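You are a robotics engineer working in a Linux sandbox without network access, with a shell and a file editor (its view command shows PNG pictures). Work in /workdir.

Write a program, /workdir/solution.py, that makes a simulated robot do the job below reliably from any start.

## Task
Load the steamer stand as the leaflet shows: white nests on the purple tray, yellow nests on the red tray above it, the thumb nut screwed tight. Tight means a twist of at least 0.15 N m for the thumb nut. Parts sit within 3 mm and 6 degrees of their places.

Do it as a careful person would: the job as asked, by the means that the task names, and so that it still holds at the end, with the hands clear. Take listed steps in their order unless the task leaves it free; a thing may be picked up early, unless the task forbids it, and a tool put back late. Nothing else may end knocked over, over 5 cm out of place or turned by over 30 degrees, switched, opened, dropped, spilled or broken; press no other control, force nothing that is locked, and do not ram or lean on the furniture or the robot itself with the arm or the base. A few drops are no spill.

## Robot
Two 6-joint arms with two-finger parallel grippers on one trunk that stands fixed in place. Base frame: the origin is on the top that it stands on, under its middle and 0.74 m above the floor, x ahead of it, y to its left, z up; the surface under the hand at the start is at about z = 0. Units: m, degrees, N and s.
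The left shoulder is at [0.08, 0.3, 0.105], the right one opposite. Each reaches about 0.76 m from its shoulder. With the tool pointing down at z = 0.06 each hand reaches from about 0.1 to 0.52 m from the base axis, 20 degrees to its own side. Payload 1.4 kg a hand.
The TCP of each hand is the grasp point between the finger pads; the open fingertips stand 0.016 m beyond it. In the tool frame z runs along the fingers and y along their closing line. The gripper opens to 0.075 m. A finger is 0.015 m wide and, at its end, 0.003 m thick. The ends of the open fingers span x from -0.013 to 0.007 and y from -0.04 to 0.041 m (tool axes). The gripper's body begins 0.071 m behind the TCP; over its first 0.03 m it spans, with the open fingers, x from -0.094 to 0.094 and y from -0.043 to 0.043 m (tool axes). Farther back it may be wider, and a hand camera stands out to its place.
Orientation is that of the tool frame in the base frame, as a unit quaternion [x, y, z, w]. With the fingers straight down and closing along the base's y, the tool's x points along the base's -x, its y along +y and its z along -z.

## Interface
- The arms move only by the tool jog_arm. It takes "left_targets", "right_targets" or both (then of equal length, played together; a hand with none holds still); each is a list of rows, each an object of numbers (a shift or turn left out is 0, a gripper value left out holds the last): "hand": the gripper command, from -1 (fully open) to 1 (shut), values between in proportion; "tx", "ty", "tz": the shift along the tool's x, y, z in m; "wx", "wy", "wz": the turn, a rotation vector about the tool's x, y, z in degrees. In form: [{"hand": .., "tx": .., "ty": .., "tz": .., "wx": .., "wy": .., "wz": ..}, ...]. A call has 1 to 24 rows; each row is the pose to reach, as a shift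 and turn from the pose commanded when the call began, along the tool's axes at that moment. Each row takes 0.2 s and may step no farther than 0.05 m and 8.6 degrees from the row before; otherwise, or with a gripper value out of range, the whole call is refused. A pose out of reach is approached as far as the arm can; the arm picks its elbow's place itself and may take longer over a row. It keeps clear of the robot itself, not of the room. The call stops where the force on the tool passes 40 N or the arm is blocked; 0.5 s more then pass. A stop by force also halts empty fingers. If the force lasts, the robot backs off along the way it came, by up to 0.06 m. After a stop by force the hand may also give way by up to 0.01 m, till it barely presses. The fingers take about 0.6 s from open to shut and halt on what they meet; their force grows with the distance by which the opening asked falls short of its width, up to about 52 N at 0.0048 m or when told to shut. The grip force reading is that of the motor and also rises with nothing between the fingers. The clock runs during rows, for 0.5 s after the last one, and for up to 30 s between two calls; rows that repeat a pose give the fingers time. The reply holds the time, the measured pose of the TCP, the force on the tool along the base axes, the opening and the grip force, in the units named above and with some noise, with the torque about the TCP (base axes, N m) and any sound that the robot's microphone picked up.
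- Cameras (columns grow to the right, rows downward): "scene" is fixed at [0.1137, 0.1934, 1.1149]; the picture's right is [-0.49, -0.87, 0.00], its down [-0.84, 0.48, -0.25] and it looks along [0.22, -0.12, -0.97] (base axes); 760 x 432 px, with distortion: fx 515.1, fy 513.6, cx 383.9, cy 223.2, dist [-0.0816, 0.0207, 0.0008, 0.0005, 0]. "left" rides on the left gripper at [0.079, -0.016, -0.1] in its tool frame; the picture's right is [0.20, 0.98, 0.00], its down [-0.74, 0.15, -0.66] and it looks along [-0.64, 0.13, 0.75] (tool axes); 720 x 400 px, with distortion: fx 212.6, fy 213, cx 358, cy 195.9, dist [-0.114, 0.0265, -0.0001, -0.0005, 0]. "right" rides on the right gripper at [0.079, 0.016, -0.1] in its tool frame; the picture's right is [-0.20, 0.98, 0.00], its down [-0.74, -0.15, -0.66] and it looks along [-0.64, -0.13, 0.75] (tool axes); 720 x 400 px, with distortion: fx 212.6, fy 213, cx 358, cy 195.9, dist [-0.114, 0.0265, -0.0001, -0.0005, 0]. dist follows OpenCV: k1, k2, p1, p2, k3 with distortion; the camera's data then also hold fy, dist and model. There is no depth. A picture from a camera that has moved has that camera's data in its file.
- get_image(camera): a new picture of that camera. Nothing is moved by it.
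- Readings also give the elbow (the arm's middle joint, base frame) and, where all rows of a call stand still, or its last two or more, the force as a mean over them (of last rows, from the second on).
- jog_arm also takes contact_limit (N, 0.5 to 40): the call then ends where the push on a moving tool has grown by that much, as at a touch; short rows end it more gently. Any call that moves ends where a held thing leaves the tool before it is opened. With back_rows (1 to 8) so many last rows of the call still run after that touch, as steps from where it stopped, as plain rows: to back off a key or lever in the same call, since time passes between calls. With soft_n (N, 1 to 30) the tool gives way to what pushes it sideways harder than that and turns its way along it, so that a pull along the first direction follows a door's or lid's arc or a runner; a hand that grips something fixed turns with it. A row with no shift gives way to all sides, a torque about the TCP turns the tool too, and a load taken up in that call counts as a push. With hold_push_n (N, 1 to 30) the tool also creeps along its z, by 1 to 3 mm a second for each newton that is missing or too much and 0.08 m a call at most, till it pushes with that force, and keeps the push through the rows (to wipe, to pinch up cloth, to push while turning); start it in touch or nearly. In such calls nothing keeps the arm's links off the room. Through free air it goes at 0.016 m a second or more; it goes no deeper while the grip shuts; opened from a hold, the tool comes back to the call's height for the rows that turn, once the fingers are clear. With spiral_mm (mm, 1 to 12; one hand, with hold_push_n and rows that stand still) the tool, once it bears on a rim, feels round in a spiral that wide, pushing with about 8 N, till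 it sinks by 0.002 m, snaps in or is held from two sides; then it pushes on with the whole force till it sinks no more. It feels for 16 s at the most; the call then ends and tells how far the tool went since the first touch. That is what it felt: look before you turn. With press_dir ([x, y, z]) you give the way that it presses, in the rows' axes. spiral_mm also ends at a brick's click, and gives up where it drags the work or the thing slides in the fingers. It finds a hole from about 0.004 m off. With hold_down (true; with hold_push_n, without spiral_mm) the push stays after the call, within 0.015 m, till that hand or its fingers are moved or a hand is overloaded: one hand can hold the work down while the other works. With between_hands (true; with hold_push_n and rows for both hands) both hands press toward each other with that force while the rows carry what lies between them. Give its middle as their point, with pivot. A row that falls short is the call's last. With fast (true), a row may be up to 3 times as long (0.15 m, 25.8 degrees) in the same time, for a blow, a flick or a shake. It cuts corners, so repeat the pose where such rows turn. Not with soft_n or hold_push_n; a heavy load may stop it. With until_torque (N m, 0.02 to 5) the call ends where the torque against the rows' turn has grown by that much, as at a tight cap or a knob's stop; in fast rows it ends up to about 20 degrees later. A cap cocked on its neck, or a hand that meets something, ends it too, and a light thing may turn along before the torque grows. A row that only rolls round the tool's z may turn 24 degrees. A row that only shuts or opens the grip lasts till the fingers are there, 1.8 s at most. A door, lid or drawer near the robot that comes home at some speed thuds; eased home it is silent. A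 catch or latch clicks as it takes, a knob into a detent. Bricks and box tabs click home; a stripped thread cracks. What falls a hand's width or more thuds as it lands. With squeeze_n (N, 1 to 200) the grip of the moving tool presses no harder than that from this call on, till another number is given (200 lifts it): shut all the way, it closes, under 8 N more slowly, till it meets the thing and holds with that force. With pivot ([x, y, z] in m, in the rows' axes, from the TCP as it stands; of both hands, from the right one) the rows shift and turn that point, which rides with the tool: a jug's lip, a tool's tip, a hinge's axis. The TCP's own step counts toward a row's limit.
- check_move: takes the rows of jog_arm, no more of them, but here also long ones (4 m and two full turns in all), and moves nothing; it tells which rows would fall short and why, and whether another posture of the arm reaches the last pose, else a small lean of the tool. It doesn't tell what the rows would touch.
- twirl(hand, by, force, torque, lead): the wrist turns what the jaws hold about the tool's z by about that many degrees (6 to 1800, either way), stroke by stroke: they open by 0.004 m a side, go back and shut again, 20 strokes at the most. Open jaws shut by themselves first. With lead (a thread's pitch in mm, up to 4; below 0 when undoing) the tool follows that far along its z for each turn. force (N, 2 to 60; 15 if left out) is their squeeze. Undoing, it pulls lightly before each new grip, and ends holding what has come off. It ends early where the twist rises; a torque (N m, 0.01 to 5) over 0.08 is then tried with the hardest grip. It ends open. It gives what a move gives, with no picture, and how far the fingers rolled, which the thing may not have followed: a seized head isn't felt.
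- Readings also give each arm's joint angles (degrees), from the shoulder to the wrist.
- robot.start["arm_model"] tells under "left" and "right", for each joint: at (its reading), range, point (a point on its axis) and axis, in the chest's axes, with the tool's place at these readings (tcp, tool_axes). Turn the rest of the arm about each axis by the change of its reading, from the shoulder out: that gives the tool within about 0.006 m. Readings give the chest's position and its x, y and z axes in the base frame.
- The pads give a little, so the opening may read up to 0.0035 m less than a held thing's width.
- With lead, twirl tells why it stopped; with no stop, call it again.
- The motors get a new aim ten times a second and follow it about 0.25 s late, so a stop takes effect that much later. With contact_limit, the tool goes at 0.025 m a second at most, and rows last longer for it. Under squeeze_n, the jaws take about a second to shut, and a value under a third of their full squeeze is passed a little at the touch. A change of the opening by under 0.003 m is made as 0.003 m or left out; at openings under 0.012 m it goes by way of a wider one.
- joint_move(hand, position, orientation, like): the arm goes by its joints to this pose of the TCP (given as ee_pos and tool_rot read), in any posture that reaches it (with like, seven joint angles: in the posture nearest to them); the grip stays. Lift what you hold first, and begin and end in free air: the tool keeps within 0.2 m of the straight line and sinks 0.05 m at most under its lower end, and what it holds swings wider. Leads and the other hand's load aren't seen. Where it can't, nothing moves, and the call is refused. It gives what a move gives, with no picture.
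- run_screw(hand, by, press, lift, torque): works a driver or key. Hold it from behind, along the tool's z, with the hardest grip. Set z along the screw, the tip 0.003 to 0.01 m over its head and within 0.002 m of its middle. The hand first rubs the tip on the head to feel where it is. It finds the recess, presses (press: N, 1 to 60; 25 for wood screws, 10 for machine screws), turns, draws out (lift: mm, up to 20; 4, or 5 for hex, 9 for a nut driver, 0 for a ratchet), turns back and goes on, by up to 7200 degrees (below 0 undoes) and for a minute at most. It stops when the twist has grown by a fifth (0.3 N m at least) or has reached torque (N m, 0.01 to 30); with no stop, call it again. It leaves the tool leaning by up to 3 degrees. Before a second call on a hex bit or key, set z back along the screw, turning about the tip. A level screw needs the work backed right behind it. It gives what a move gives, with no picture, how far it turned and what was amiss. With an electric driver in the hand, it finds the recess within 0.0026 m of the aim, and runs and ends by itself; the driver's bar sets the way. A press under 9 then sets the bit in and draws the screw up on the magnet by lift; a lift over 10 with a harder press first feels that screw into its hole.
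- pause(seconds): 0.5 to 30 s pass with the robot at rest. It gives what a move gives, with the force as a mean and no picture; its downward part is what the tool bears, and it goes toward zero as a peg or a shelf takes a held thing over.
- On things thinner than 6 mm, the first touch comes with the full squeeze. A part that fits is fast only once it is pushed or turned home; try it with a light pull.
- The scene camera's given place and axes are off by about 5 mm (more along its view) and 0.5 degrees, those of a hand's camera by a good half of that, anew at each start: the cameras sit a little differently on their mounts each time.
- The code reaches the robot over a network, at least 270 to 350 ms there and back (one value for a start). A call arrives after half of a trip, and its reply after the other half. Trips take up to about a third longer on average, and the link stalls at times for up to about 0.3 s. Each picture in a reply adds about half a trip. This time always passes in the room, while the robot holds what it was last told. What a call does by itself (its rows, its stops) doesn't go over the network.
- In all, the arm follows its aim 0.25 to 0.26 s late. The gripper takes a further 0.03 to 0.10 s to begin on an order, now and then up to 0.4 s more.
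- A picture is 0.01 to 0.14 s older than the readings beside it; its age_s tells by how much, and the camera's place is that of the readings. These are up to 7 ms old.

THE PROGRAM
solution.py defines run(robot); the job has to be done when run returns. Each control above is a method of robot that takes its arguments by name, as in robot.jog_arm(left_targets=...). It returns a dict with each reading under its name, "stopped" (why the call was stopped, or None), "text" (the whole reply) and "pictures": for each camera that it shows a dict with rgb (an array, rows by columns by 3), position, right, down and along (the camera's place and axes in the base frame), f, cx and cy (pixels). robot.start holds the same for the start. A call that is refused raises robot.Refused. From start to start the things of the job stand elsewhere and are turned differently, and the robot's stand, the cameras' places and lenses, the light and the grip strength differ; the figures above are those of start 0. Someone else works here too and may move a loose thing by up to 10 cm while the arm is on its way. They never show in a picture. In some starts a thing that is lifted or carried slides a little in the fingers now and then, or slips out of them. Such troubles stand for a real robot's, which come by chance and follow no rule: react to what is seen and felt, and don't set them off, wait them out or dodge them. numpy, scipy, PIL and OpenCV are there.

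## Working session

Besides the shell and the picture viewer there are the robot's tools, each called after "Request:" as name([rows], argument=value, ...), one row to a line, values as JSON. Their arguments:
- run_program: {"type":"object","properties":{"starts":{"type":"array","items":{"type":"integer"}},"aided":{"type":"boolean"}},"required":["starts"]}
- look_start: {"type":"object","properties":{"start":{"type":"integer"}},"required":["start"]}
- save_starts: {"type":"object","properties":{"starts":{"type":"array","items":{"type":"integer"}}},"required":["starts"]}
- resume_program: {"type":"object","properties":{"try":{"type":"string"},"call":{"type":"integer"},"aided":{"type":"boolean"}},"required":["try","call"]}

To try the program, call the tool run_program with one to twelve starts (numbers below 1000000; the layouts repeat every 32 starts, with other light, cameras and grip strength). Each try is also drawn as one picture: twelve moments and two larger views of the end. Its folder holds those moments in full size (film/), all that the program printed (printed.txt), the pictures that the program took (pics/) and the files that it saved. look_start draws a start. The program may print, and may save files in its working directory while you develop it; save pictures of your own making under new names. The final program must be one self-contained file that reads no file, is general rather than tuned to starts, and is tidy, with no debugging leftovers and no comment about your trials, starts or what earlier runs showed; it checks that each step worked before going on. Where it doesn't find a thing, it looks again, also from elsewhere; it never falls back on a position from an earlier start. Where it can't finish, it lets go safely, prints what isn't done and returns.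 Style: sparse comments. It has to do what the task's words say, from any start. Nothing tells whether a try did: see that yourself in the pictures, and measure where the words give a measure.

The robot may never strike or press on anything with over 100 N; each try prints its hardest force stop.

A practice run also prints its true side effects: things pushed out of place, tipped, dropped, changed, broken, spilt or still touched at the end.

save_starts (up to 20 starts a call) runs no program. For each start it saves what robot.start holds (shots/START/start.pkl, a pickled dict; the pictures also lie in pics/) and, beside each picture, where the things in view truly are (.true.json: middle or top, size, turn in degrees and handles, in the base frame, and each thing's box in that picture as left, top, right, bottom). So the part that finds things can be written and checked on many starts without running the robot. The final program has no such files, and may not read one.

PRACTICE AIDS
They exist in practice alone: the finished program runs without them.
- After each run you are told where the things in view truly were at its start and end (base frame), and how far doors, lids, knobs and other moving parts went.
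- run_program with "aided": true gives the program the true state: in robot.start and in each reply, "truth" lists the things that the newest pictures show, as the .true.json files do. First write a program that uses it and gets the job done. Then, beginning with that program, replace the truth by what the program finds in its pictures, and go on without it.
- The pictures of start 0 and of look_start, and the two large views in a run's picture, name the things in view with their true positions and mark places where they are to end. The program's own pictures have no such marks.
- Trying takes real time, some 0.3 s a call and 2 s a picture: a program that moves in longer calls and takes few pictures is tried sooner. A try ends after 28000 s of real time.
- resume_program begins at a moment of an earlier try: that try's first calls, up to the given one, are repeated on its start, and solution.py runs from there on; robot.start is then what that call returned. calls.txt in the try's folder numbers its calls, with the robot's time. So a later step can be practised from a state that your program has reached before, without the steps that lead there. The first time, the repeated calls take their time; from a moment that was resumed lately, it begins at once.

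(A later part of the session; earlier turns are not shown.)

```bash
cd /workdir && cat src/a_geo.py src/b_arm.py
```

```text
"""Load the steamer stand: purple tray, white nests, red tray, yellow nests, thumb nut.

The arms' readings are only roughly true, so the program keeps a model of their errors and
fits it, together with the places of the parts, to everything that the cameras measure.
"""
import itertools

import cv2
import numpy as np
from scipy.optimize import linear_sum_assignment
from scipy.spatial.transform import Rotation

DEG = np.pi / 180
UP = np.array([0., 0., 1.])

# Sizes of the parts, in m. Each part's frame lies in the middle of its underside.
TRAY_R, TRAY_H, RIM_Z, FLOOR_R, FLOOR_Z, HUB_R = .098, .05, .0135, .094, .005, .0135
POCKET_AT, RING_IN, RING_OUT, RING_Z = .058, .029, .0338, .0088
DISC_R, DISC_Z, POST_HALF, POST_Z, STUD_R, STUD_Z = .08, .032, .006, .1245, .004, .148
NEST_R, NEST_H = .028, .018
NUT_R, NUT_H, THREAD_Z = .017, .024, .139
STEM_R, STEM_H = .009, .007
WIDE_OPEN = .075
NAMES = {'stand': 'stand', 'purple': 'purple tray', 'white': 'white nest', 'red': 'red tray',
         'yellow': 'yellow nest', 'nut': 'thumb nut'}
# The rims (radius, height) of the small parts, and the leans in degrees at which these may come to rest after a fall.
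RIMS = {'nut': [(STEM_R, 0), (NUT_R, STEM_H), (NUT_R, NUT_H)],
        **dict.fromkeys(('white', 'yellow'), [(NEST_R, 0), (NEST_R, NEST_H)])}
RESTS = {'nut': (41, 86, 180), 'white': (90, 180), 'yellow': (90, 180)}


class Trouble(Exception):
    """A step did not work; it may be tried again."""


class OutOfReach(Trouble):
    """An arm cannot get to a pose."""


class Resisted(Trouble):
    """A turn has met the torque at which it was to end."""


# ---------------------------------------------------------------- geometry

def norm(v):
    return np.linalg.norm(v, axis=-1)


def unit(v):
    return v / (norm(v)[..., None] + 1e-12)


def vec(*parts):
    return np.stack(np.broadcast_arrays(*parts), -1).astype(float)


def polar(angle):
    return vec(np.cos(angle), np.sin(angle), 0)


def wrap(angle, period=2 * np.pi):
    return (angle + period / 2) % period - period / 2


def motion(shift, turn=(0., 0., 0.)):
    """4 x 4 poses from shifts and rotation vectors."""
    shift, turn = np.broadcast_arrays(np.asarray(shift, float), np.asarray(turn, float))
    T = np.tile(np.eye(4), shift.shape[:-1] + (1, 1))
    T[..., :3, :3] = Rotation.from_rotvec(turn.reshape(-1, 3).copy()).as_matrix().reshape(shift.shape + (3,))
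    T[..., :3, 3] = shift
    return T


def twist(T):
    """Shift and rotation vector of poses that turn by well under half a turn."""
    sine = vec(T[..., 2, 1] - T[..., 1, 2], T[..., 0, 2] - T[..., 2, 0], T[..., 1, 0] - T[..., 0, 1]) / 2
    angle = np.arctan2(norm(sine), (T[..., 0, 0] + T[..., 1, 1] + T[..., 2, 2] - 1) / 2)
    return np.concatenate([T[..., :3, 3], unit(sine) * angle[..., None]], -1)


def inverse(T):
    out = T.copy()
    out[..., :3, :3] = np.swapaxes(T[..., :3, :3], -1, -2)
    out[..., :3, 3:] = -out[..., :3, :3] @ T[..., :3, 3:]
    return out


def apply(T, points):
    return points @ np.swapaxes(T[..., :3, :3], -1, -2) + (T[..., None, :3, 3] if T.ndim > 2 else T[:3, 3])


def from_axes(place, axes):
    return motion(place, Rotation.from_matrix(np.array(axes, float).T).as_rotvec())


def upright(place, yaw=0.):
    return motion(place, vec(0, 0, yaw))


def yaw_of(T):
    return np.arctan2(T[..., 1, 0], T[..., 0, 0])


def heading_of(tool):
    return np.arctan2(-tool[..., 0, 1], tool[..., 1, 1])


def bearing_of(v):
    return np.arctan2(v[..., 1], v[..., 0])


def lean_of(T):
    return np.arccos(np.clip(T[..., 2, 2], -1, 1))


def tool_pose(place, heading, tilt):
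    """Fingers down, tilted toward `heading` about their level closing line; the camera trails."""
    return upright(place, heading) @ motion(np.zeros(3), vec(0, np.pi - np.asarray(tilt), 0))


def raised(T, height):
    return motion(vec(0, 0, height)) @ T


def resting(kind, T):
    """A small part that is turned like T and touches the table, its middle over the origin."""
    lean, out = lean_of(T), T.copy()
    out[:2, 3] = -T[:2, 2] * RIMS[kind][-1][1] / 2
    out[2, 3] = max(radius * np.sin(lean) - height * np.cos(lean) for radius, height in RIMS[kind])
    return out


def lying(kind, lean):
    return resting(kind, motion(np.zeros(3), [0, lean * DEG, 0]))


def distance_to(points, a, b):
    share = (((points - a) * (b - a)).sum(-1) / norm(b - a) ** 2).clip(0, 1)
    return norm(points - a - share[..., None] * (b - a))


def gap_to(centres, radii, cylinder):
    x, y, radius, bottom, top = cylinder
    side = np.hypot(centres[..., 0] - x, centres[..., 1] - y) - radius
    over = np.maximum(centres[..., 2] - top, bottom - centres[..., 2])
    return np.hypot(side.clip(0), over.clip(0)) + np.maximum(side, over).clip(None, 0) - radii


def grid(*axes):
    return [a.ravel() for a in np.meshgrid(*axes, indexing='ij')]


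# ---------------------------------------------------------------- arms

JOINTS = [0, 1, 3, 4, 5, 6]
# Spread of an arm's errors: joint offsets, sag of four joints, base pose, camera mount.
ARM_SPREAD = np.r_[[2.5 * DEG] * 6, .015, .015, .15, .15, [.007] * 3, [.8 * DEG] * 3, [.003] * 3, [.3 * DEG] * 3]
# How far friction makes each joint trail its aim, more per kg m that it bears, and how far a tray weighs it down.
LAG, LAG_GROWTH = np.array([.5, .38, .95, .38, .68, .65]) * DEG, np.array([0, .8, 0, 3.9, 17, 0]) * DEG
DROOP, TRAY_DROOP = np.array([0, .12, .08, .1, 0, 0]) * DEG, np.array([0, .2, .15, .4, 0, 0]) * DEG


def hand_spheres(width, side):
    """Spheres (x, y, z, radius) that fill the hand, in the tool frame."""
    out = []
    for z in (.014, .009, .003, -.004, -.012, -.021, -.031, -.042, -.053):
        r = np.interp(z, [-.05, -.03, .016], [.012, .007, .0015])
        back = np.interp(z, [-.061, -.05, -.034, -.014, .016], [-.094, -.065, -.045, -.024, -.006])
        for x in np.linspace(back + r, .006 - r, 2 + int((.006 - back - 2 * r) / max(.007, 1.3 * r))):
            out += [(x, s * (width / 2 + r), z, r) for s in (-1, 1)]
    half = max(.032, width / 2 + .016)
    out += [(x, y, -.075, .013) for x in np.linspace(-.082, -.005, 6) for y in np.linspace(-half, half, 7)]
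    out += [(-.044, 0, z, .033) for z in (-.1, -.125, -.15, -.175)] + [(-.08, 0, -.1, .018)]
    out += [(x, -.013 * side, -.105, .007) for x in np.linspace(-.01, .055, 7)]
    return np.array(out + [(.079, -.016 * side, -.1, .016), (.085, -.017 * side, -.114, .021)])


class Arm:
    """One arm: kinematics with and without its errors, and moves that allow for joint friction."""

    def __init__(self, robot, name):
        start, model = robot.start, robot.start['arm_model'][name]
        self.robot, self.name, self.side = robot, name, 1 if name == 'left' else -1
        self.at = np.array(model['at'])[JOINTS] * DEG
        self.low, self.high = np.array(model['range'])[JOINTS].T * DEG
        self.points = np.array(model['point'])[JOINTS] + start['chest position']
        self.axes = unit(np.array(model['axis'])[JOINTS])
        self.screws = np.zeros((6, 4, 4))
        self.screws[:, :3, :3] = np.cross(np.eye(3), self.axes[:, None])
        self.screws[:, :3, 3] = np.cross(self.points, self.axes)
        self.flange = from_axes(np.add(model['tcp'], start['chest position']), model['tool_axes'])
        self.mount = inverse(self.flange) @ camera_pose(start['pictures'][name])
        self.base = self.points[0] * [1, 1, 0]
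        self.errors, self.drag, self.gains = np.zeros(len(ARM_SPREAD)), np.zeros((2, 6)), np.ones(3, np.float32)
        self.q, self.aim, self.adrift = self.at.copy(), self.at.copy(), True
        self.width, self.reply, self.load, self.hold = start[name + '_width'], start, None, None

    def burden(self, q):
        """The arm's weight as a torque on each joint, in kg m."""
        at, along = self.joints(self.links(q))
        masses = np.stack([at[..., 1:3, :].mean(-2), at[..., 2:4, :].mean(-2), at[..., 4, :], at[..., 5, :]], -2)
        levers = masses[..., None, :, :] - at[..., None, :]
        borne = np.triu(np.ones((6, 4)), -1) * [1.5, 1, .9, .7]
        return (np.cross((levers * borne[..., None]).sum(-2), -UP) * along).sum(-1)

    def links(self, q, errors=None):
        if errors is not None:
            q = q + errors[..., :6] + self.burden(q) * (errors[..., 6:10] @ np.eye(4, 6, 1))
            T = motion(self.points[0] + errors[..., 10:13], errors[..., 13:16]) @ motion(-self.points[0])
        else:
            T = np.eye(4)
        out = []
        for i, screw in enumerate(self.screws):
            angle = (q[..., i] - self.at[i])[..., None, None]
            T = T @ (np.eye(4) + np.sin(angle) * screw + (1 - np.cos(angle)) * (screw @ screw))
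            out.append(T)
        return np.stack(out, -3)

    def joints(self, links):
        turn = links[..., :3, :3]
        return (turn @ self.points[..., None])[..., 0] + links[..., :3, 3], (turn @ self.axes[..., None])[..., 0]

    def read_pose(self, q):
        return self.links(q)[..., 5, :, :] @ self.flange

    def tool(self, q=None):
        return self.links(self.q if q is None else q, self.errors)[..., 5, :, :] @ self.flange

    def eye(self, q, errors=None):
        errors = self.errors if errors is None else errors
        return self.links(q, errors)[..., 5, :, :] @ self.flange @ self.lens(errors)

    def lens(self, errors=None):
        errors = self.errors if errors is None else errors
        return motion(errors[..., 16:19]) @ self.mount @ motion(np.zeros(3), errors[..., 19:])

    def sensitivity(self, q, pose):
        """A pose in the camera's frame, and how that changes with the arm's errors."""
        varied = self.errors + 1e-5 * np.eye(len(self.errors) + 1, len(self.errors), -1)
        seen = inverse(self.eye(q[..., None, :], varied)) @ pose[..., None, :, :]
        change = twist(inverse(seen[..., :1, :, :]) @ seen[..., 1:, :, :])
        return seen[..., 0, :, :], np.swapaxes(change, -1, -2) / 1e-5

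    def jacobian(self, links, point):
        at, along = self.joints(links)
        return np.swapaxes(np.concatenate([np.cross(along, point[..., None, :] - at), along], -1), -1, -2)

    def solve(self, goal, q=None, true=True, margin=3 * DEG):
        """Joint readings at which the tool is at `goal`, and whether there are any."""
        low, high = self.low + margin, self.high - margin
        low[2] += 3 * margin
        if q is None:
            bearing = bearing_of(goal[..., :3, 3] - self.base)
            roll = wrap(heading_of(goal) - bearing)
            q = vec(bearing * np.sign(self.axes[0, 2]), .3, 1.4, 1, np.pi / 2, roll * np.sign(self.axes[5, 2]))
        q = np.clip(np.broadcast_to(q, goal.shape[:-2] + (6,)), low, high)
        for _ in range(16):
            links = self.links(q, self.errors if true else None)
            T = links[..., 5, :, :] @ self.flange
            miss = np.concatenate([(goal - T)[..., :3, 3], twist(goal @ inverse(T))[..., 3:]], -1)
            if np.abs(miss).max() < 1e-5:
                break
            J = self.jacobian(links, T[..., :3, 3])
            Jt = np.swapaxes(J, -1, -2)
            step = np.linalg.solve(Jt @ J + 1e-4 * np.eye(6), Jt @ miss[..., None])[..., 0]
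            q = np.clip(q + step / np.maximum(1, np.abs(step).max(-1, keepdims=True) / .5), low, high)
        return q, np.abs(miss).max(-1) < 5e-4

    def hand(self, width=None, load=None):
        hand = hand_spheres(self.width if width is None else width, self.side)
        return hand if load is None else np.vstack([load, hand])

    def own_gap(self, q, hand, errors=None):
        """Least gap between these spheres of the hand and the arm's own foot, shoulder and links."""
        links = self.links(q, errors)
        at, _ = self.joints(links)
        centres, radii = apply(links[..., 5, :, :] @ self.flange, hand[:, :3]), hand[:, 3]
        foot = norm((np.abs(centres - self.base) - [.052, .052, .055]).clip(0)) - radii
        turret = gap_to(centres, radii, (*self.base[:2], .052, 0, .137))
        shoulder, elbow, wrist = (at[..., i:i + 1, :] for i in (1, 2, 3))
        front, bend = shoulder + .018 * unit((shoulder - self.base) * [1, 1, 0]), .66 * shoulder + .34 * elbow
        upper = np.minimum(distance_to(centres, front, bend), distance_to(centres, bend, elbow)) - radii - .032
        fore = distance_to(centres[..., -1:, :], elbow, wrist) - .06
        return np.minimum(np.minimum(foot, turret), np.minimum(upper, fore)).min(-1)

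    def spheres(self, q, width=None, load=None):
        """Centres and radii of spheres round the hand, its load and the arm."""
        links = self.links(q, self.errors)
        hand = self.hand(width, load)
        at, _ = self.joints(links)
        share = np.linspace(0, 1, 7)[:, None]
        limbs = [at[..., i:i + 1, :] * (1 - share) + at[..., i + 1:i + 2, :] * share for i in (2, 1)]
        centres = [apply(links[..., 5, :, :] @ self.flange, hand[:, :3]), at[..., 4:5, :]] + limbs
        return np.concatenate(centres, -2), np.r_[hand[:, 3], [.04] * 15]

    def call(self, control, **arguments):
        try:
            reply = self.reply = getattr(self.robot, control)(**arguments)
        except self.robot.Refused as refusal:
            raise Trouble(f'the {self.name} arm refused: {refusal}') from None
        read = motion(reply[self.name + '_ee_pos'], Rotation.from_quat(reply[self.name + '_tool_rot']).as_rotvec())
        self.q = self.solve(read, np.array(reply[self.name + '_joint angles'])[JOINTS] * DEG, False, -DEG)[0]
        self.width = reply[self.name + '_width']
        return reply

    def find_aim(self):
        """Rows count from the commanded pose, which only a joint move sets outright."""
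        self.aim = np.clip(self.q, self.low + DEG, self.high - DEG)
        T = self.read_pose(self.aim)
        self.call('joint_move', hand=self.name, position=T[:3, 3].tolist(),
                  orientation=Rotation.from_matrix(T[:3, :3]).as_quat().tolist())
        self.adrift = False

    def send(self, aims, width=None, **options):
        chain = np.vstack([self.aim, np.clip(aims, self.low + .3 * DEG, self.high - .3 * DEG)])
        counts = 1 + (self.lengths(chain) / .049).astype(int)
        aims = np.vstack([np.linspace(a, b, n + 1)[1:] for a, b, n in zip(chain, chain[1:], counts)])
        hand = {} if width is None else {'hand': float(np.clip(1 - 2 * width / WIDE_OPEN, -1, 1))}
        for batch in np.split(aims, range(24, len(aims), 24)):
            T = inverse(self.read_pose(self.aim)) @ self.read_pose(batch)
            steps = np.c_[T[:, :3, 3], Rotation.from_matrix(T[:, :3, :3]).as_rotvec(degrees=True)]
            rows = [dict(zip(('tx', 'ty', 'tz', 'wx', 'wy', 'wz'), step.tolist()), **hand) for step in steps]
            before = self.q.copy()  #D
            reply = self.call('jog_arm', **{self.name + '_targets': rows}, **options)
            DEV['moves'].append((len(DEV['log']), self.name, before, batch, self.q.copy(), self.load and self.load.kind, self.drag.copy(), sys._getframe(1).f_code.co_name))  #D
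            self.aim = batch[-1]
            why = reply['stopped'] or next((key for key in reply if 'out of reach' in key), None)
            if why:
                self.aim, self.adrift = self.q.copy(), True
                raise (Resisted if 'torque grew' in why else Trouble)(f'the {self.name} arm stopped: {why}')

    def ahead(self, q, way=0):
        """The aim that keeps the joints going that way (1 or -1) at q; with 0, friction alone holds them."""
        droop = DROOP + TRAY_DROOP * bool(self.load and self.load.is_tray)
        lag = LAG + LAG_GROWTH * np.abs(self.burden(q)) + self.drag.mean(0)
        return q - droop + (self.drag[0] - self.drag[1]) / 2 + way * lag

    def learn_drag(self, goal, way, rate):
        miss = np.clip((goal - self.q) * way, -.4 * DEG, .4 * DEG)
        self.drag = np.clip(self.drag + rate * miss * np.array([way > .9, way < -.9]), -.6 * DEG, .8 * DEG)

    def follow(self, path, speed, width=None, free=True, **options):
        """Run along closely spaced joint values, at no more than `speed` (m/s, at each of them)."""
        steps = self.lengths(path) + 1e-6
        speed = np.broadcast_to(speed, len(path))
        run = np.r_[0, np.cumsum(steps)]
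        bound = np.r_[.02, speed[1:-1], .02] ** 2
        pace = np.sqrt((bound + .6 * np.abs(run - run[:, None])).min(1))
        times = np.r_[0, np.cumsum(2 * steps / (pace[1:] + pace[:-1]))]
        if times[-1] > 4.2 and len(path) > 2:
            half = int(np.clip(np.searchsorted(times, times[-1] / 2), 1, len(path) - 2))
            self.follow(path[:half + 1], speed[:half + 1], width, False, **options)
            return self.follow(path[half:], speed[half:], width, free, **options)
        count = min(21, int(np.ceil(times[-1] / .2)))
        ticks = np.linspace(0, times[-1], count + 1)
        Q = np.stack([np.interp(ticks, times, column) for column in path.T], 1)
        rate = np.diff(Q, axis=0)
        ways = np.clip(np.cumsum(rate[:1], 0) / (.1 * DEG), -1, 1)
        for change in rate[1:]:
            ways = np.vstack([ways, np.clip(ways[-1] + change / (.1 * DEG), -1, 1)])
        lead = np.vstack([rate[1:], np.zeros(6)]) * [0, 0, 0, 1, 1, 1]
        aims = self.ahead(Q[1:], ways) + lead
        self.send(np.vstack([aims, aims[-1], self.ahead(Q[-1])]), width, **options)
        if free:
            self.learn_drag(Q[-1], ways[-1] * (np.abs(rate[-3:].sum(0)) > .3 * DEG), .2)

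    def lengths(self, path):
        T = self.read_pose(path)
        step = twist(inverse(T[..., :-1, :, :]) @ T[..., 1:, :, :])
        joints = np.abs(np.diff(path, axis=-2)).max(-1)
        return np.maximum(norm(step[..., :3]), np.maximum(.36 * norm(step[..., 3:]), .25 * joints))

    def line(self, goal, count=None):
        """Joint values along the straight way from here to a pose."""
        here = self.tool()
        turn = twist(inverse(here) @ goal)[3:]
        share = np.linspace(0, 1, count or 3 + int(norm((goal - here)[:3, 3]) / .004 + norm(turn) / DEG))[:, None]
        T = motion(share * (goal - here)[:3, 3]) @ here @ motion(np.zeros(3), share * turn)
        path, reached = self.solve(T, self.q, margin=.5 * DEG)
        if not reached[2:].all():
            raise OutOfReach(f'the {self.name} arm cannot reach there')
        return path

    def glide(self, goal, speed=.05, width=None, free=True):
        self.follow(self.line(goal), speed, width, free)

    def nudge(self, change):
        way, goal = np.sign(change), self.q + change
        self.send([self.ahead(goal, way)] * 3 + [self.ahead(goal)])
        self.learn_drag(goal, way, .5)

    def lowered(self, q, point, height):
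        """q with the shoulder alone turned until `point` of the tool is at that height."""
        q = q.copy()
        for _ in range(3):
            links = self.links(q, self.errors)
            place = apply(links[5] @ self.flange, point)
            q[1] += (height - place[2]) / self.jacobian(links, place)[2, 1]
        return q

    def glide_shoulder(self, angle):
        """Turn the shoulder alone, slowly, while friction holds the other joints."""
        way = np.sign(angle - self.q[1]) * np.eye(6)[1]
        path = np.linspace(self.q, self.q + way * abs(angle - self.q[1]), 7)[1:]
        self.send([*self.ahead(path, way), self.ahead(path[-1], way), self.ahead(path[-1])])

    def hover(self, goal, lift):
        """Go to where the shoulder alone will lower the tool by `lift` to the goal."""
        q = self.solve(goal, self.q, margin=DEG)[0]
        self.glide(self.tool(self.lowered(q, np.zeros(3), goal[2, 3] + lift)))

    def settle(self, goal, point, within, hovering=False, tries=6):
        """Bring `point` of the tool to where it is at `goal`, within (across, height, angle).

        The large joints move in jerks, so the wrist takes up what they leave. When hovering, the
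        hand stays up, at a spot from which the shoulder alone will lower it to the goal.
        """
        target = apply(goal, point)
        scale = 1 / np.repeat(within, [2, 1, 3])
        for _ in range(tries):
            q = self.lowered(self.q, point, target[2]) if hovering else self.q
            links = self.links(q, self.errors)
            T = links[5] @ self.flange
            miss = np.r_[target - apply(T, point), twist(goal @ inverse(T))[3:]] * scale
            note('   settle', miss)  #D
            if max(norm(miss[:2]), abs(miss[2]), norm(miss[3:])) < 1:
                return
            J = self.jacobian(links, apply(T, point)) * scale[:, None]
            jerk = np.array([.15, 0 if hovering else .15, .25, .1, .1, .1]) * DEG * norm(J.T) + .1
            options = []
            for chosen in map(np.array, itertools.product([False, True], repeat=6)):
                change = np.zeros(6)
                change[chosen] = np.linalg.lstsq(J[:, chosen], miss, rcond=None)[0]
                options.append((np.sum((miss - J @ change) ** 2) + np.sum(jerk[chosen] ** 2), change))
            change = min(options, key=lambda option: option[0])[1] * [1, not hovering, 1, 1, 1, 1]
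            if not change.any():
                return
            self.nudge(change / max(1, np.abs(change).max() / (3 * DEG)))

    def rest(self):
        self.send([self.ahead(self.q)])

    def grip(self, width, squeeze=None):
        self.send([self.aim], width, **({} if squeeze is None else {'squeeze_n': squeeze}))
```

```bash
cd /workdir && cat src/c_see.py src/d_map.py
```

```text
# ---------------------------------------------------------------- pictures

WOOD = np.array([150., 128., 95.])


def camera_pose(picture):
    return from_axes(picture['position'], [picture['right'], picture['down'], picture['along']])


def sample(image, pixels, how=cv2.INTER_LINEAR):
    flat = pixels.reshape(len(pixels), -1, 2).astype(np.float32)
    values = cv2.remap(image, flat[..., 0], flat[..., 1], how, borderMode=cv2.BORDER_REPLICATE)
    return values.reshape(pixels.shape[:-1] + image.shape[2:])


def blur(image, sigma):
    return cv2.GaussianBlur(image, (0, 0), sigma)


def wall(eye, middle, radius, low, high, outward, count):
    """Where a round wall is seen from above to meet what lies outside (1) or inside (-1) it.

    Gives points, their tangents and the way toward that side.
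    """
    out = polar(np.arange(count) * 2 * np.pi / count)
    rim = middle + radius * out
    seen = ((eye - rim) * out).sum(1) * outward > 0
    return rim + np.where(seen, low, high)[:, None] * UP, np.cross(UP, out), out * outward


def hidden(points, eye, cylinders):
    """Which points lie behind any of the upright cylinders (x, y, radius, bottom, top)."""
    if not len(cylinders):
        return np.zeros(len(points), bool)
    x, y, radius, bottom, top = np.asarray(cylinders, float).T[..., None]
    ray = eye - points
    ends = np.sort([(level - points[:, 2]) / (ray[:, 2] + 1e-9) for level in (bottom, top)], 0).clip(0, 1)
    offset = vec(x, y) - points[:, :2]
    along = np.clip((offset * ray[:, :2]).sum(-1) / (norm(ray[:, :2]) ** 2 + 1e-12), *ends)
    return ((norm(offset - along[..., None] * ray[:, :2]) < radius) & (ends[1] > ends[0])).any(0)


def pockets(tray):
    return apply(tray, POCKET_AT * polar(np.arange(4) * np.pi / 2))


def tray_edges(eye):
    rings = [wall(eye, middle, radius, FLOOR_Z, RING_Z, side, 40)
             for middle in pockets(np.eye(4)) for radius, side in ((RING_IN, -1), (RING_OUT, 1))]
    points, along, out = (np.vstack(part) for part in zip(*rings))
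    level_with_rim = points + (eye - points) * ((RIM_Z - points[:, 2]) / (eye[2] - points[:, 2] + 1e-9))[:, None]
    seen = norm(level_with_rim[:, :2]) < FLOOR_R
    return points[seen], along[seen], out[seen]


def laden_tray_edges(eye):
    """With the rim, for views in which nests hide most of the rings."""
    rim = wall(eye, 0, FLOOR_R - .0005, FLOOR_Z, RIM_Z - .0012, -1, 60)
    return [np.vstack(parts) for parts in zip(tray_edges(eye), rim)]


def outline(radius, low, high, foot=None, count=90):
    """The edges of a drum: its rims, as far as they bound it."""
    out = polar(np.arange(count) * 2 * np.pi / count)
    top, bottom, along = radius * out + high * UP, (foot or radius) * out + low * UP, np.cross(UP, out)

    def edges(eye):
        wall_shows = ((eye - top) * np.cross(along, top - bottom)).sum(1) > 0
        bounds = np.r_[wall_shows != (eye[2] > high), wall_shows != (eye[2] < low)]
        return [np.vstack(pair)[bounds] for pair in ((top, bottom), (along, along), (-out - UP, UP - out))]
    return edges


def nut_edges(eye):
    def free(edges, other):
        keep = ~hidden(edges[0] + .03 * unit(edges[0] - eye), eye, [other])
        return [part[keep] for part in edges]

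    aside = np.arccos(min(1, NUT_R / norm(eye[:2])))
    angles, heights = grid(bearing_of(eye) + np.array([-aside, aside]),
                           np.linspace(.009, .021, 1 + int(14 * norm(unit(eye)[:2]) ** 2)))
    flanks = NUT_R * polar(angles) + heights[:, None] * UP, 0 * polar(angles) + UP, -polar(angles)
    cap = free(outline(.0168, STEM_H, .0228)(eye), (0, 0, STEM_R, 0, STEM_H))
    stem = free(outline(STEM_R, 0, STEM_H, count=45)(eye), (0, 0, .0175, .006, .0228))
    return [np.vstack(parts) for parts in zip(cap, flanks, stem)]


def tipped_edges(kind, lean):
    T = lying(kind, lean)

    def edges(eye):
        points, along, inward = EDGES[kind](apply(inverse(T), eye))
        return apply(T, points), along @ T[:3, :3].T, inward @ T[:3, :3].T
    return edges


EDGES = {'purple': tray_edges, 'red': tray_edges, 'stand': outline(.0797, DISC_Z - .001, DISC_Z),
         'white': outline(NEST_R, 0, NEST_H, .0272), 'yellow': outline(NEST_R, 0, NEST_H, .0272),
         'nut': nut_edges, 'laden': laden_tray_edges,
         **{(kind, lean): tipped_edges(kind, lean) for kind in RESTS for lean in RESTS[kind]}}


# A colour mix in which each kind is brighter than its surround, and how far inside (px) its edge then shows.
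# The nut may be brighter or darker: it has two mixes, in which any step counts.
MIXES = {**dict.fromkeys(('purple', 'red', 'laden'), ((1, -1, 0), 0)), 'stand': ((-1, 0, 1.5), .15),
         'white': ((-1, .3, 1.1), 0), 'yellow': ((0, 1, -1.4), .6), 'nut': (((1, 1.5), (0, 0), (0, -1.5)), .5)}
MIXES |= {(kind, lean): MIXES[kind] for kind in RESTS for lean in RESTS[kind]}


def likeness(rgb, kind):
    """For each pixel, from 0 to 1, how much its colour is that of this kind of part."""
    red, green, blue = np.moveaxis(rgb, -1, 0)

    def over(value, level, soft):
        return np.clip((value - level) / soft + .5, 0, 1)

    if kind in ('purple', 'red'):
        purple = over(blue - green, .3 * (red - green), 4)
        return over(red, 1.6 * green + 8, 8) * over(blue, green - 8, 4) * (purple if kind == 'purple' else 1 - purple)
    if kind == 'yellow':
        return over(green, 1.9 * blue + 8, 15) * over(green, .5 * red, 10)
    plain = over(green, .76 * red, 8) * over(1.12 * red + 4, green, 6)
    grey = over(blue / (red + 2), .74, .08) * plain
    if kind == 'nut':
        return np.maximum(grey * over(170, red, 50), plain * over(62, red, 20))
    return grey * over(red, 85 if kind == 'white' else 50, 30)


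class Fit:
    """A part's pose in a camera's frame, with the equations (lhs @ twist = rhs) that its edges give."""

    def __init__(self, pose, lhs, rhs, found, sought):
        self.pose, self.lhs, self.rhs, self.found, self.sought = pose, lhs, rhs, found, sought

    def good(self, share=.5, least=25):
        return self.found >= max(least, share * self.sought)


class View:
    """A hand's picture, with the best present guess at its camera's pose."""

    def __init__(self, arm, picture):
        self.arm, self.q, self.pose = arm, arm.q, arm.eye(arm.q)
        self.rgb = picture['rgb'].astype(np.float32) * arm.gains
        self.focal = np.array([picture['f'], picture.get('fy', picture['f'])])
        self.middle = np.array([picture['cx'], picture['cy']])
        self.bend = np.array(picture.get('dist', np.zeros(5)), float)
        self.size = np.array(self.rgb.shape[1::-1])
        self.clear = np.ones(self.rgb.shape[:2], np.uint8)

    def project(self, points):
        """Pixels of points given in the camera's frame."""
        flat = points[..., :2] / np.maximum(points[..., 2:], 1e-3)
        x, y = flat[..., 0], flat[..., 1]
        rr = np.minimum(x * x + y * y, 1.6 * norm(self.size / 2 / self.focal) ** 2)
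        k1, k2, p1, p2, k3 = self.bend
        skew = vec(2 * p1 * x * y + p2 * (rr + 2 * x * x), p1 * (rr + 2 * y * y) + 2 * p2 * x * y).clip(-.05, .05)
        return ((flat * (1 + rr * (k1 + rr * (k2 + rr * k3)))[..., None] + skew) * self.focal + self.middle).clip(-9999, 9999)

    def pixels(self, points):
        return self.project((points - self.pose[:3, 3]) @ self.pose[:3, :3])

    def shows(self, pixels, border=2):
        inside = ((pixels > border) & (pixels < self.size - 1 - border)).all(-1)
        column, row = np.moveaxis(np.clip(np.round(pixels), 0, self.size - 1).astype(int), -1, 0)
        return inside & (self.clear[row, column] > 0)

    def cover(self, centres, radii):
        """Mark the part of the picture that these spheres take up."""
        local = apply(inverse(self.pose), centres)
        for point, radius in zip(local, radii):
            if point[2] > radius + .01:
                across = unit(np.cross(point, [1., 0, 0]))
                round_it = polar(np.arange(12) * np.pi / 6)[:, :2] @ np.array([across, np.cross(unit(point), across)])
                cv2.fillConvexPoly(self.clear, self.project(point + radius * round_it).round().astype(np.int32), 0)

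    def plan(self, cells, covers=()):
        """The colours at these points of a level plane, and how well each is seen."""
        pixels, rays = self.pixels(cells), self.pose[:3, 3] - cells
        margin = sample(blur(self.clear.astype(np.float32), 3), pixels) ** 8
        weight = self.shows(pixels) * margin * (rays[..., 2] / norm(rays) ** 2) ** 2
        weight[weight > 0] *= ~hidden(cells[weight > 0], self.pose[:3, 3], covers)
        return sample(self.rgb, pixels), weight

    def edge_shifts(self, image, pixels, tangent, normal, span):
        """How far along each normal the image rises most steeply, and how steeply."""
        offsets = np.arange(-span - 2, span + 2.01, .25)
        strip = pixels[:, None, None] + offsets[:, None, None] * normal[:, None, None]
        profile = sample(image, strip + np.array([-.8, 0, .8])[:, None] * tangent[:, None, None], cv2.INTER_CUBIC)
        slope = np.gradient(cv2.GaussianBlur(profile.mean(2), (13, 1), 2.2), .25, axis=1)
        if slope.ndim > 2:
            slope = norm(slope)
            slope -= 1.5 * np.percentile(slope, 20)
        peak = 8 + (slope * np.exp(-.25 * (offsets / span) ** 2))[:, 8:-8].argmax(1)
        height = slope[np.arange(len(peak)), peak]
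        weight = (slope - .6 * height[:, None]).clip(0) * (np.abs(offsets - offsets[peak, None]) < 2)
        return weight @ offsets / (weight.sum(1) + 1e-9), height

    def snap(self, kind, guess, reach=.024):
        """Shift a guess on its level to where the part's outline lies on the most edges."""
        image = blur(self.rgb @ np.array(MIXES[kind][0], np.float32), 1).reshape(*self.clear.shape, -1)
        points, along, inward = EDGES[kind](apply(inverse(guess), self.pose[:3, 3]))
        normal = self.across(inverse(self.pose) @ guess, points, along, inward)[2]
        shifts = vec(*grid(*[np.linspace(-reach, reach, 33)] * 2), 0)
        pixels = self.pixels(apply(guess, points) + shifts[:, None])
        step = sample(image, pixels + 2 * normal) - sample(image, pixels - 2 * normal)
        rise = norm(step) if step.shape[-1] > 1 else step[..., 0]
        return motion(shifts[(np.tanh(rise / 20) * self.shows(pixels)).sum(1).argmax()]) @ guess

    def across(self, pose, points, along, inward):
        """Pixels, tangents and inward normals of an outline that has this pose in the camera's frame."""
        pixels = self.project(apply(pose, points))
        tangent, inner = (self.project(apply(pose, points + 1e-4 * way)) - pixels for way in (along, inward))
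        normal = unit(tangent)[:, ::-1] * [1, -1]
        return pixels, unit(tangent), normal * np.sign((inner * normal).sum(1))[:, None]

    def fit(self, kind, guess, spread, spans, covers=()):
        """Move a part's outline from `guess` onto its edges in the picture."""
        mix, inset = MIXES[kind]
        image = self.rgb @ np.array(mix, np.float32)
        prior = np.r_[spread, .25] ** -2.
        first = pose = inverse(self.pose) @ guess
        for span in spans:
            points, along, inward = EDGES[kind](inverse(pose)[:3, 3])
            if len(points) < 9:
                return Fit(first, None, None, 0, 0)
            pixels, tangent, normal = self.across(pose, points, along, inward)
            sought = self.shows(pixels + 2 * normal) & self.shows(pixels - 2 * normal)
            sought &= ~hidden(apply(self.pose @ pose, points), self.pose[:3, 3], covers)
            shift, height = self.edge_shifts(image, pixels + inset * normal, tangent, normal, span)
            use = sought & (height > 2) & (np.abs(shift) < span)
            moved = self.project(apply(pose @ motion(1e-5 * np.eye(6)[:, :3], 1e-5 * np.eye(6)[:, 3:]), points))
            J, shift = np.c_[((moved - pixels) * normal).sum(-1).T / 1e-5, np.ones(len(points))][use], shift[use]
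            pull, step = np.r_[twist(inverse(pose) @ first), 0] * prior, np.zeros(7)
            for softness in np.array([2, 1, .5, .3, .3]) * span:
                trust = (1 + ((shift - J @ step) / softness) ** 2) ** -2. / .45 ** 2
                lhs, rhs = J.T * trust @ J, J.T * trust @ shift
                step = np.linalg.solve(lhs + np.diag(prior), rhs + pull)
            pose = pose @ motion(step[:3], step[3:6])
        blend = lhs[:6, 6] / (lhs[6, 6] + prior[6])
        lhs, rhs = lhs[:6, :6] - np.outer(blend, lhs[6, :6]), rhs[:6] - blend * rhs[6]
        return Fit(pose, lhs, rhs - lhs @ step[:6], int((np.abs(shift - J @ step) < .7).sum()), int(sought.sum()))


def disc(radius, step, hole=-1.):
    reach = np.arange(-int(radius / step) - 1, int(radius / step) + 2) * step
    distance = np.hypot(reach[:, None], reach)
    return (np.clip((radius - distance) / step + .5, 0, 1) * np.clip((distance - hole) / step + .5, 0, 1)).astype(np.float32)


def mean_under(kernel, image, valid):
    """Mean of the valid pixels under the kernel, and the share of them that is valid."""
    share, total = (cv2.filter2D(layer.astype(np.float32), -1, kernel / kernel.sum(), borderType=cv2.BORDER_CONSTANT)
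                    for layer in (valid, image * valid))
    return total / np.maximum(share, 1e-3), share


def fused(views, cells, measure, covers=()):
    """The mean over the views of some measures of colour at each cell, and where any view shows it."""
    total, weights = 0, 1e-9
    for view in views:
        rgb, weight = view.plan(cells, covers)
        total, weights = total + np.array(measure(rgb)) * weight, weights + weight
    return *(total / weights), weights > .02


def wood_gains(views):
    """Factors that bring a camera's colours to those in which the table has the colour WOOD."""
    cells = vec(np.arange(.1, .55, .005)[:, None], np.arange(-.55, .55, .005), 0)
    return WOOD / np.median(np.vstack([rgb[weight > .5] for rgb, weight in (view.plan(cells) for view in views)]), 0)


FACES = {'purple': (FLOOR_R, .007), 'red': (FLOOR_R, .007), 'stand': (DISC_R, DISC_Z),
         'white': (NEST_R, .012), 'yellow': (NEST_R, .012), 'nut': (NUT_R, .017)}


def spot(views, kind, near, reach, z=0., covers=()):
    """Scores and rough poses of what looks like this kind of part within `reach` of a place."""
    def measure(rgb):
        like = likeness(rgb, kind)
        other = np.maximum(like, likeness(rgb, 'white')) if kind in ('yellow', 'nut') else like
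        return like, other, rgb[..., 1] / (rgb[..., 0] + 10)

    radius, height = FACES[kind]
    step = .002 if reach < .3 else .003
    x, y = np.array(near)[:2, None] + np.arange(-reach - radius - .03, reach + radius + .03, step)
    x = x[(x > -.1) & (x < .9)]
    covers = [cylinder for cylinder in covers if cylinder[4] > z + height + .005]
    like, other, pale, valid = fused(views, vec(x[:, None], y, z + height), measure, covers)
    inside, share = mean_under(disc(radius - .002, step), like, valid)
    gap = .012 if len(views) > 1 else .004 + .008 * norm(views[0].pose[:2, 3] - near[:2]) / views[0].pose[2, 3]
    outside, seen = mean_under(disc(radius + gap + .012, step, radius + gap), other, valid)
    score = (inside - outside) * np.sqrt(np.minimum(share, 2 * seen).clip(0)) * (share > .35)
    score[np.hypot(x[:, None] - near[0], y - near[1]) > reach] = 0
    found = []
    while len(found) < 12 and score.max() > .2:
        i, j = np.unravel_index(score.argmax(), score.shape)
        found.append((float(score[i, j]), upright([x[i], y[j], z])))
        score[np.hypot(x[:, None] - x[i], y - y[j]) < 1.7 * radius] = 0
    if found and kind in ('purple', 'red'):
        dx, dy, yaw = grid(np.arange(-.016, .017, .002), np.arange(-.016, .017, .002), np.arange(0, 90, 3) * DEG)
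        poses = upright(found[0][1][:3, 3] + vec(dx, dy, 0), yaw)
        rings = (pockets(np.eye(4))[:, None] + .0314 * polar(np.arange(16) * np.pi / 8)).reshape(-1, 3)
        ridge = mean_under(disc(.003, step), pale, valid)[0] - mean_under(disc(.012, step), pale, valid)[0]
        cells = (apply(poses, rings)[..., 1::-1] - [y[0], x[0]]) / step
        return [(found[0][0], poses[sample(ridge * valid, cells).mean(1).argmax()])]
    return found


POST_YAWS = np.arange(90) * DEG


def post_votes(view, place):
    """How well the edges of the stand's square post fit each of POST_YAWS."""
    toward = (view.pose[:3, 3] - place) * [1, 1, 0]
    across = np.cross(UP, unit(toward))
    offsets = np.arange(-.014, .0141, .0001)
    pixels = view.pixels(place + np.arange(DISC_Z + .008, POST_Z - .002, .001)[:, None, None] * UP + offsets[:, None] * across)
    rows = view.shows(pixels).all(1)
    if rows.sum() < 30:
        return 0 * POST_YAWS
    strip = cv2.GaussianBlur(sample(np.log(view.rgb + 10), pixels[rows], cv2.INTER_CUBIC), (0, 0), 2, sigmaY=1.5)
    slope = np.gradient(strip, axis=1)
    edge = np.sqrt(norm(slope) + 2 * np.abs(slope[..., 0] - slope[..., 2])).mean(0)
    edge -= blur(edge[None], 15)[0]
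    corners = POST_HALF * 2 ** .5 * polar(POST_YAWS[:, None] + (np.arange(4) + .5) * np.pi / 2)
    nearness = corners @ unit(toward)
    sideways = corners @ across / (1 - nearness / norm(toward))
    in_sight = nearness > nearness.min(1, keepdims=True)
    slips = np.arange(-.0025, .0026, .0001)[:, None, None]
    votes = (np.interp(sideways + slips, offsets, edge) * in_sight).sum(-1) - 2 * (slips[..., 0] / .01) ** 2 * edge.std()
    return votes.max(0) / edge.std()


# ---------------------------------------------------------------- calibration

class Mark:
    """A part during one spell in which it does not move."""

    def __init__(self, pose, height):
        self.pose = self.first = upright(np.r_[pose[:2, 3], height], yaw_of(pose))


class Survey:
    """Least squares over the errors of both arms and the poses of all marks."""

    MARK_SPREAD = np.array([.05, .05, .0003, .1 * DEG, .1 * DEG, .5])

    def __init__(self, arms):
        self.slots = {arm: i * len(ARM_SPREAD) + np.arange(len(ARM_SPREAD)) for i, arm in enumerate(arms)}
        self.spread = np.tile(ARM_SPREAD, len(self.slots))
        self.clear()

    def clear(self):
        self.covariance = self.given_marks = np.diag(self.spread ** 2)
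        self.marks, self.sightings = [], []
        for arm in self.slots:
            arm.errors[:] = 0

    def columns(self, arm, mark):
        return np.r_[self.slots[arm], len(self.spread) + 6 * self.marks.index(mark) + np.arange(6)]

    def doubt(self, view, pose, mark=None):
        """Spread of the pose in which the view shows a thing that stands at `pose`, or this mark."""
        J, columns = view.arm.sensitivity(view.q, pose)[1], self.slots[view.arm]
        if mark:
            J, columns = np.c_[J, np.eye(6)], self.columns(view.arm, mark)
        return np.sqrt((J @ self.covariance[np.ix_(columns, columns)] * J).sum(-1))

    def novelty(self, arm, q, pose):
        """How much a sighting from each of these postures would tell that is not yet known."""
        J = arm.sensitivity(q, pose)[1] / np.repeat([.0005, .15 * DEG], 3)[:, None]
        known = self.given_marks[np.ix_(self.slots[arm], self.slots[arm])]
        return np.linalg.slogdet(np.eye(6) + J @ known @ np.swapaxes(J, -1, -2))[1]

    def misses(self):
        """How far aside of its mark each sighting points."""
        return np.array([norm(np.cross(unit(seen[:3, 3]), (inverse(arm.eye(q)) @ mark.pose)[:3, 3]))
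                         for arm, q, mark, seen, _, _ in self.sightings])

    def add(self, view, mark, fit):
        sight = inverse(fit.pose)[:3, 3]
        coarse = max(1, (norm(sight) / .28) ** 3)
        noise = np.diag(np.r_[[.0002 ** 2] * 3, [(.08 * DEG) ** 2] * 3])
        noise[:3, :3] += .0003 ** 2 * np.outer(unit(sight), unit(sight))
        keep = np.linalg.inv(np.eye(6) + fit.lhs @ noise * coarse ** 2)
        self.sightings.append((view.arm, view.q, mark, fit.pose, keep @ fit.lhs, keep @ fit.rhs))
        if mark not in self.marks:
            self.marks.append(mark)
        self.solve()
        view.pose = view.arm.eye(view.q)

    def solve(self):
        count = len(self.spread)
        for turn in range(4):
            lhs = np.diag(np.r_[self.spread, np.tile(self.MARK_SPREAD, len(self.marks))] ** -2.)
            rhs = lhs @ np.concatenate([-arm.errors for arm in self.slots]
                                       + [twist(inverse(mark.pose) @ mark.first) for mark in self.marks])
            for arm in self.slots:
                mine = [s for s in self.sightings if s[0] is arm]
                if not mine:
                    continue
                seen, slopes = arm.sensitivity(np.array([s[1] for s in mine]), np.array([s[2].pose for s in mine]))
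                for sighting, pose, slope in zip(mine, seen, slopes):
                    _, _, mark, measured, weight, pull = sighting
                    miss = twist(inverse(measured) @ pose)
                    fresh = turn < 2 and sighting is self.sightings[-1]
                    trust = 1 if fresh else 1 / (1 + max(0, miss @ weight @ miss - 2 * miss @ pull) / 25)
                    J, columns = np.c_[slope, np.eye(6)], self.columns(arm, mark)
                    lhs[np.ix_(columns, columns)] += trust * J.T @ weight @ J
                    rhs[columns] += trust * J.T @ (pull - weight @ miss)
            step = np.linalg.solve(lhs, rhs)
            for arm, slot in self.slots.items():
                arm.errors += step[slot]
            for mark, change in zip(self.marks, step[count:].reshape(-1, 6)):
                mark.pose = mark.pose @ motion(change[:3], change[3:])
        self.covariance = np.linalg.inv(lhs)
        self.given_marks = np.linalg.inv(lhs[:count, :count])
```

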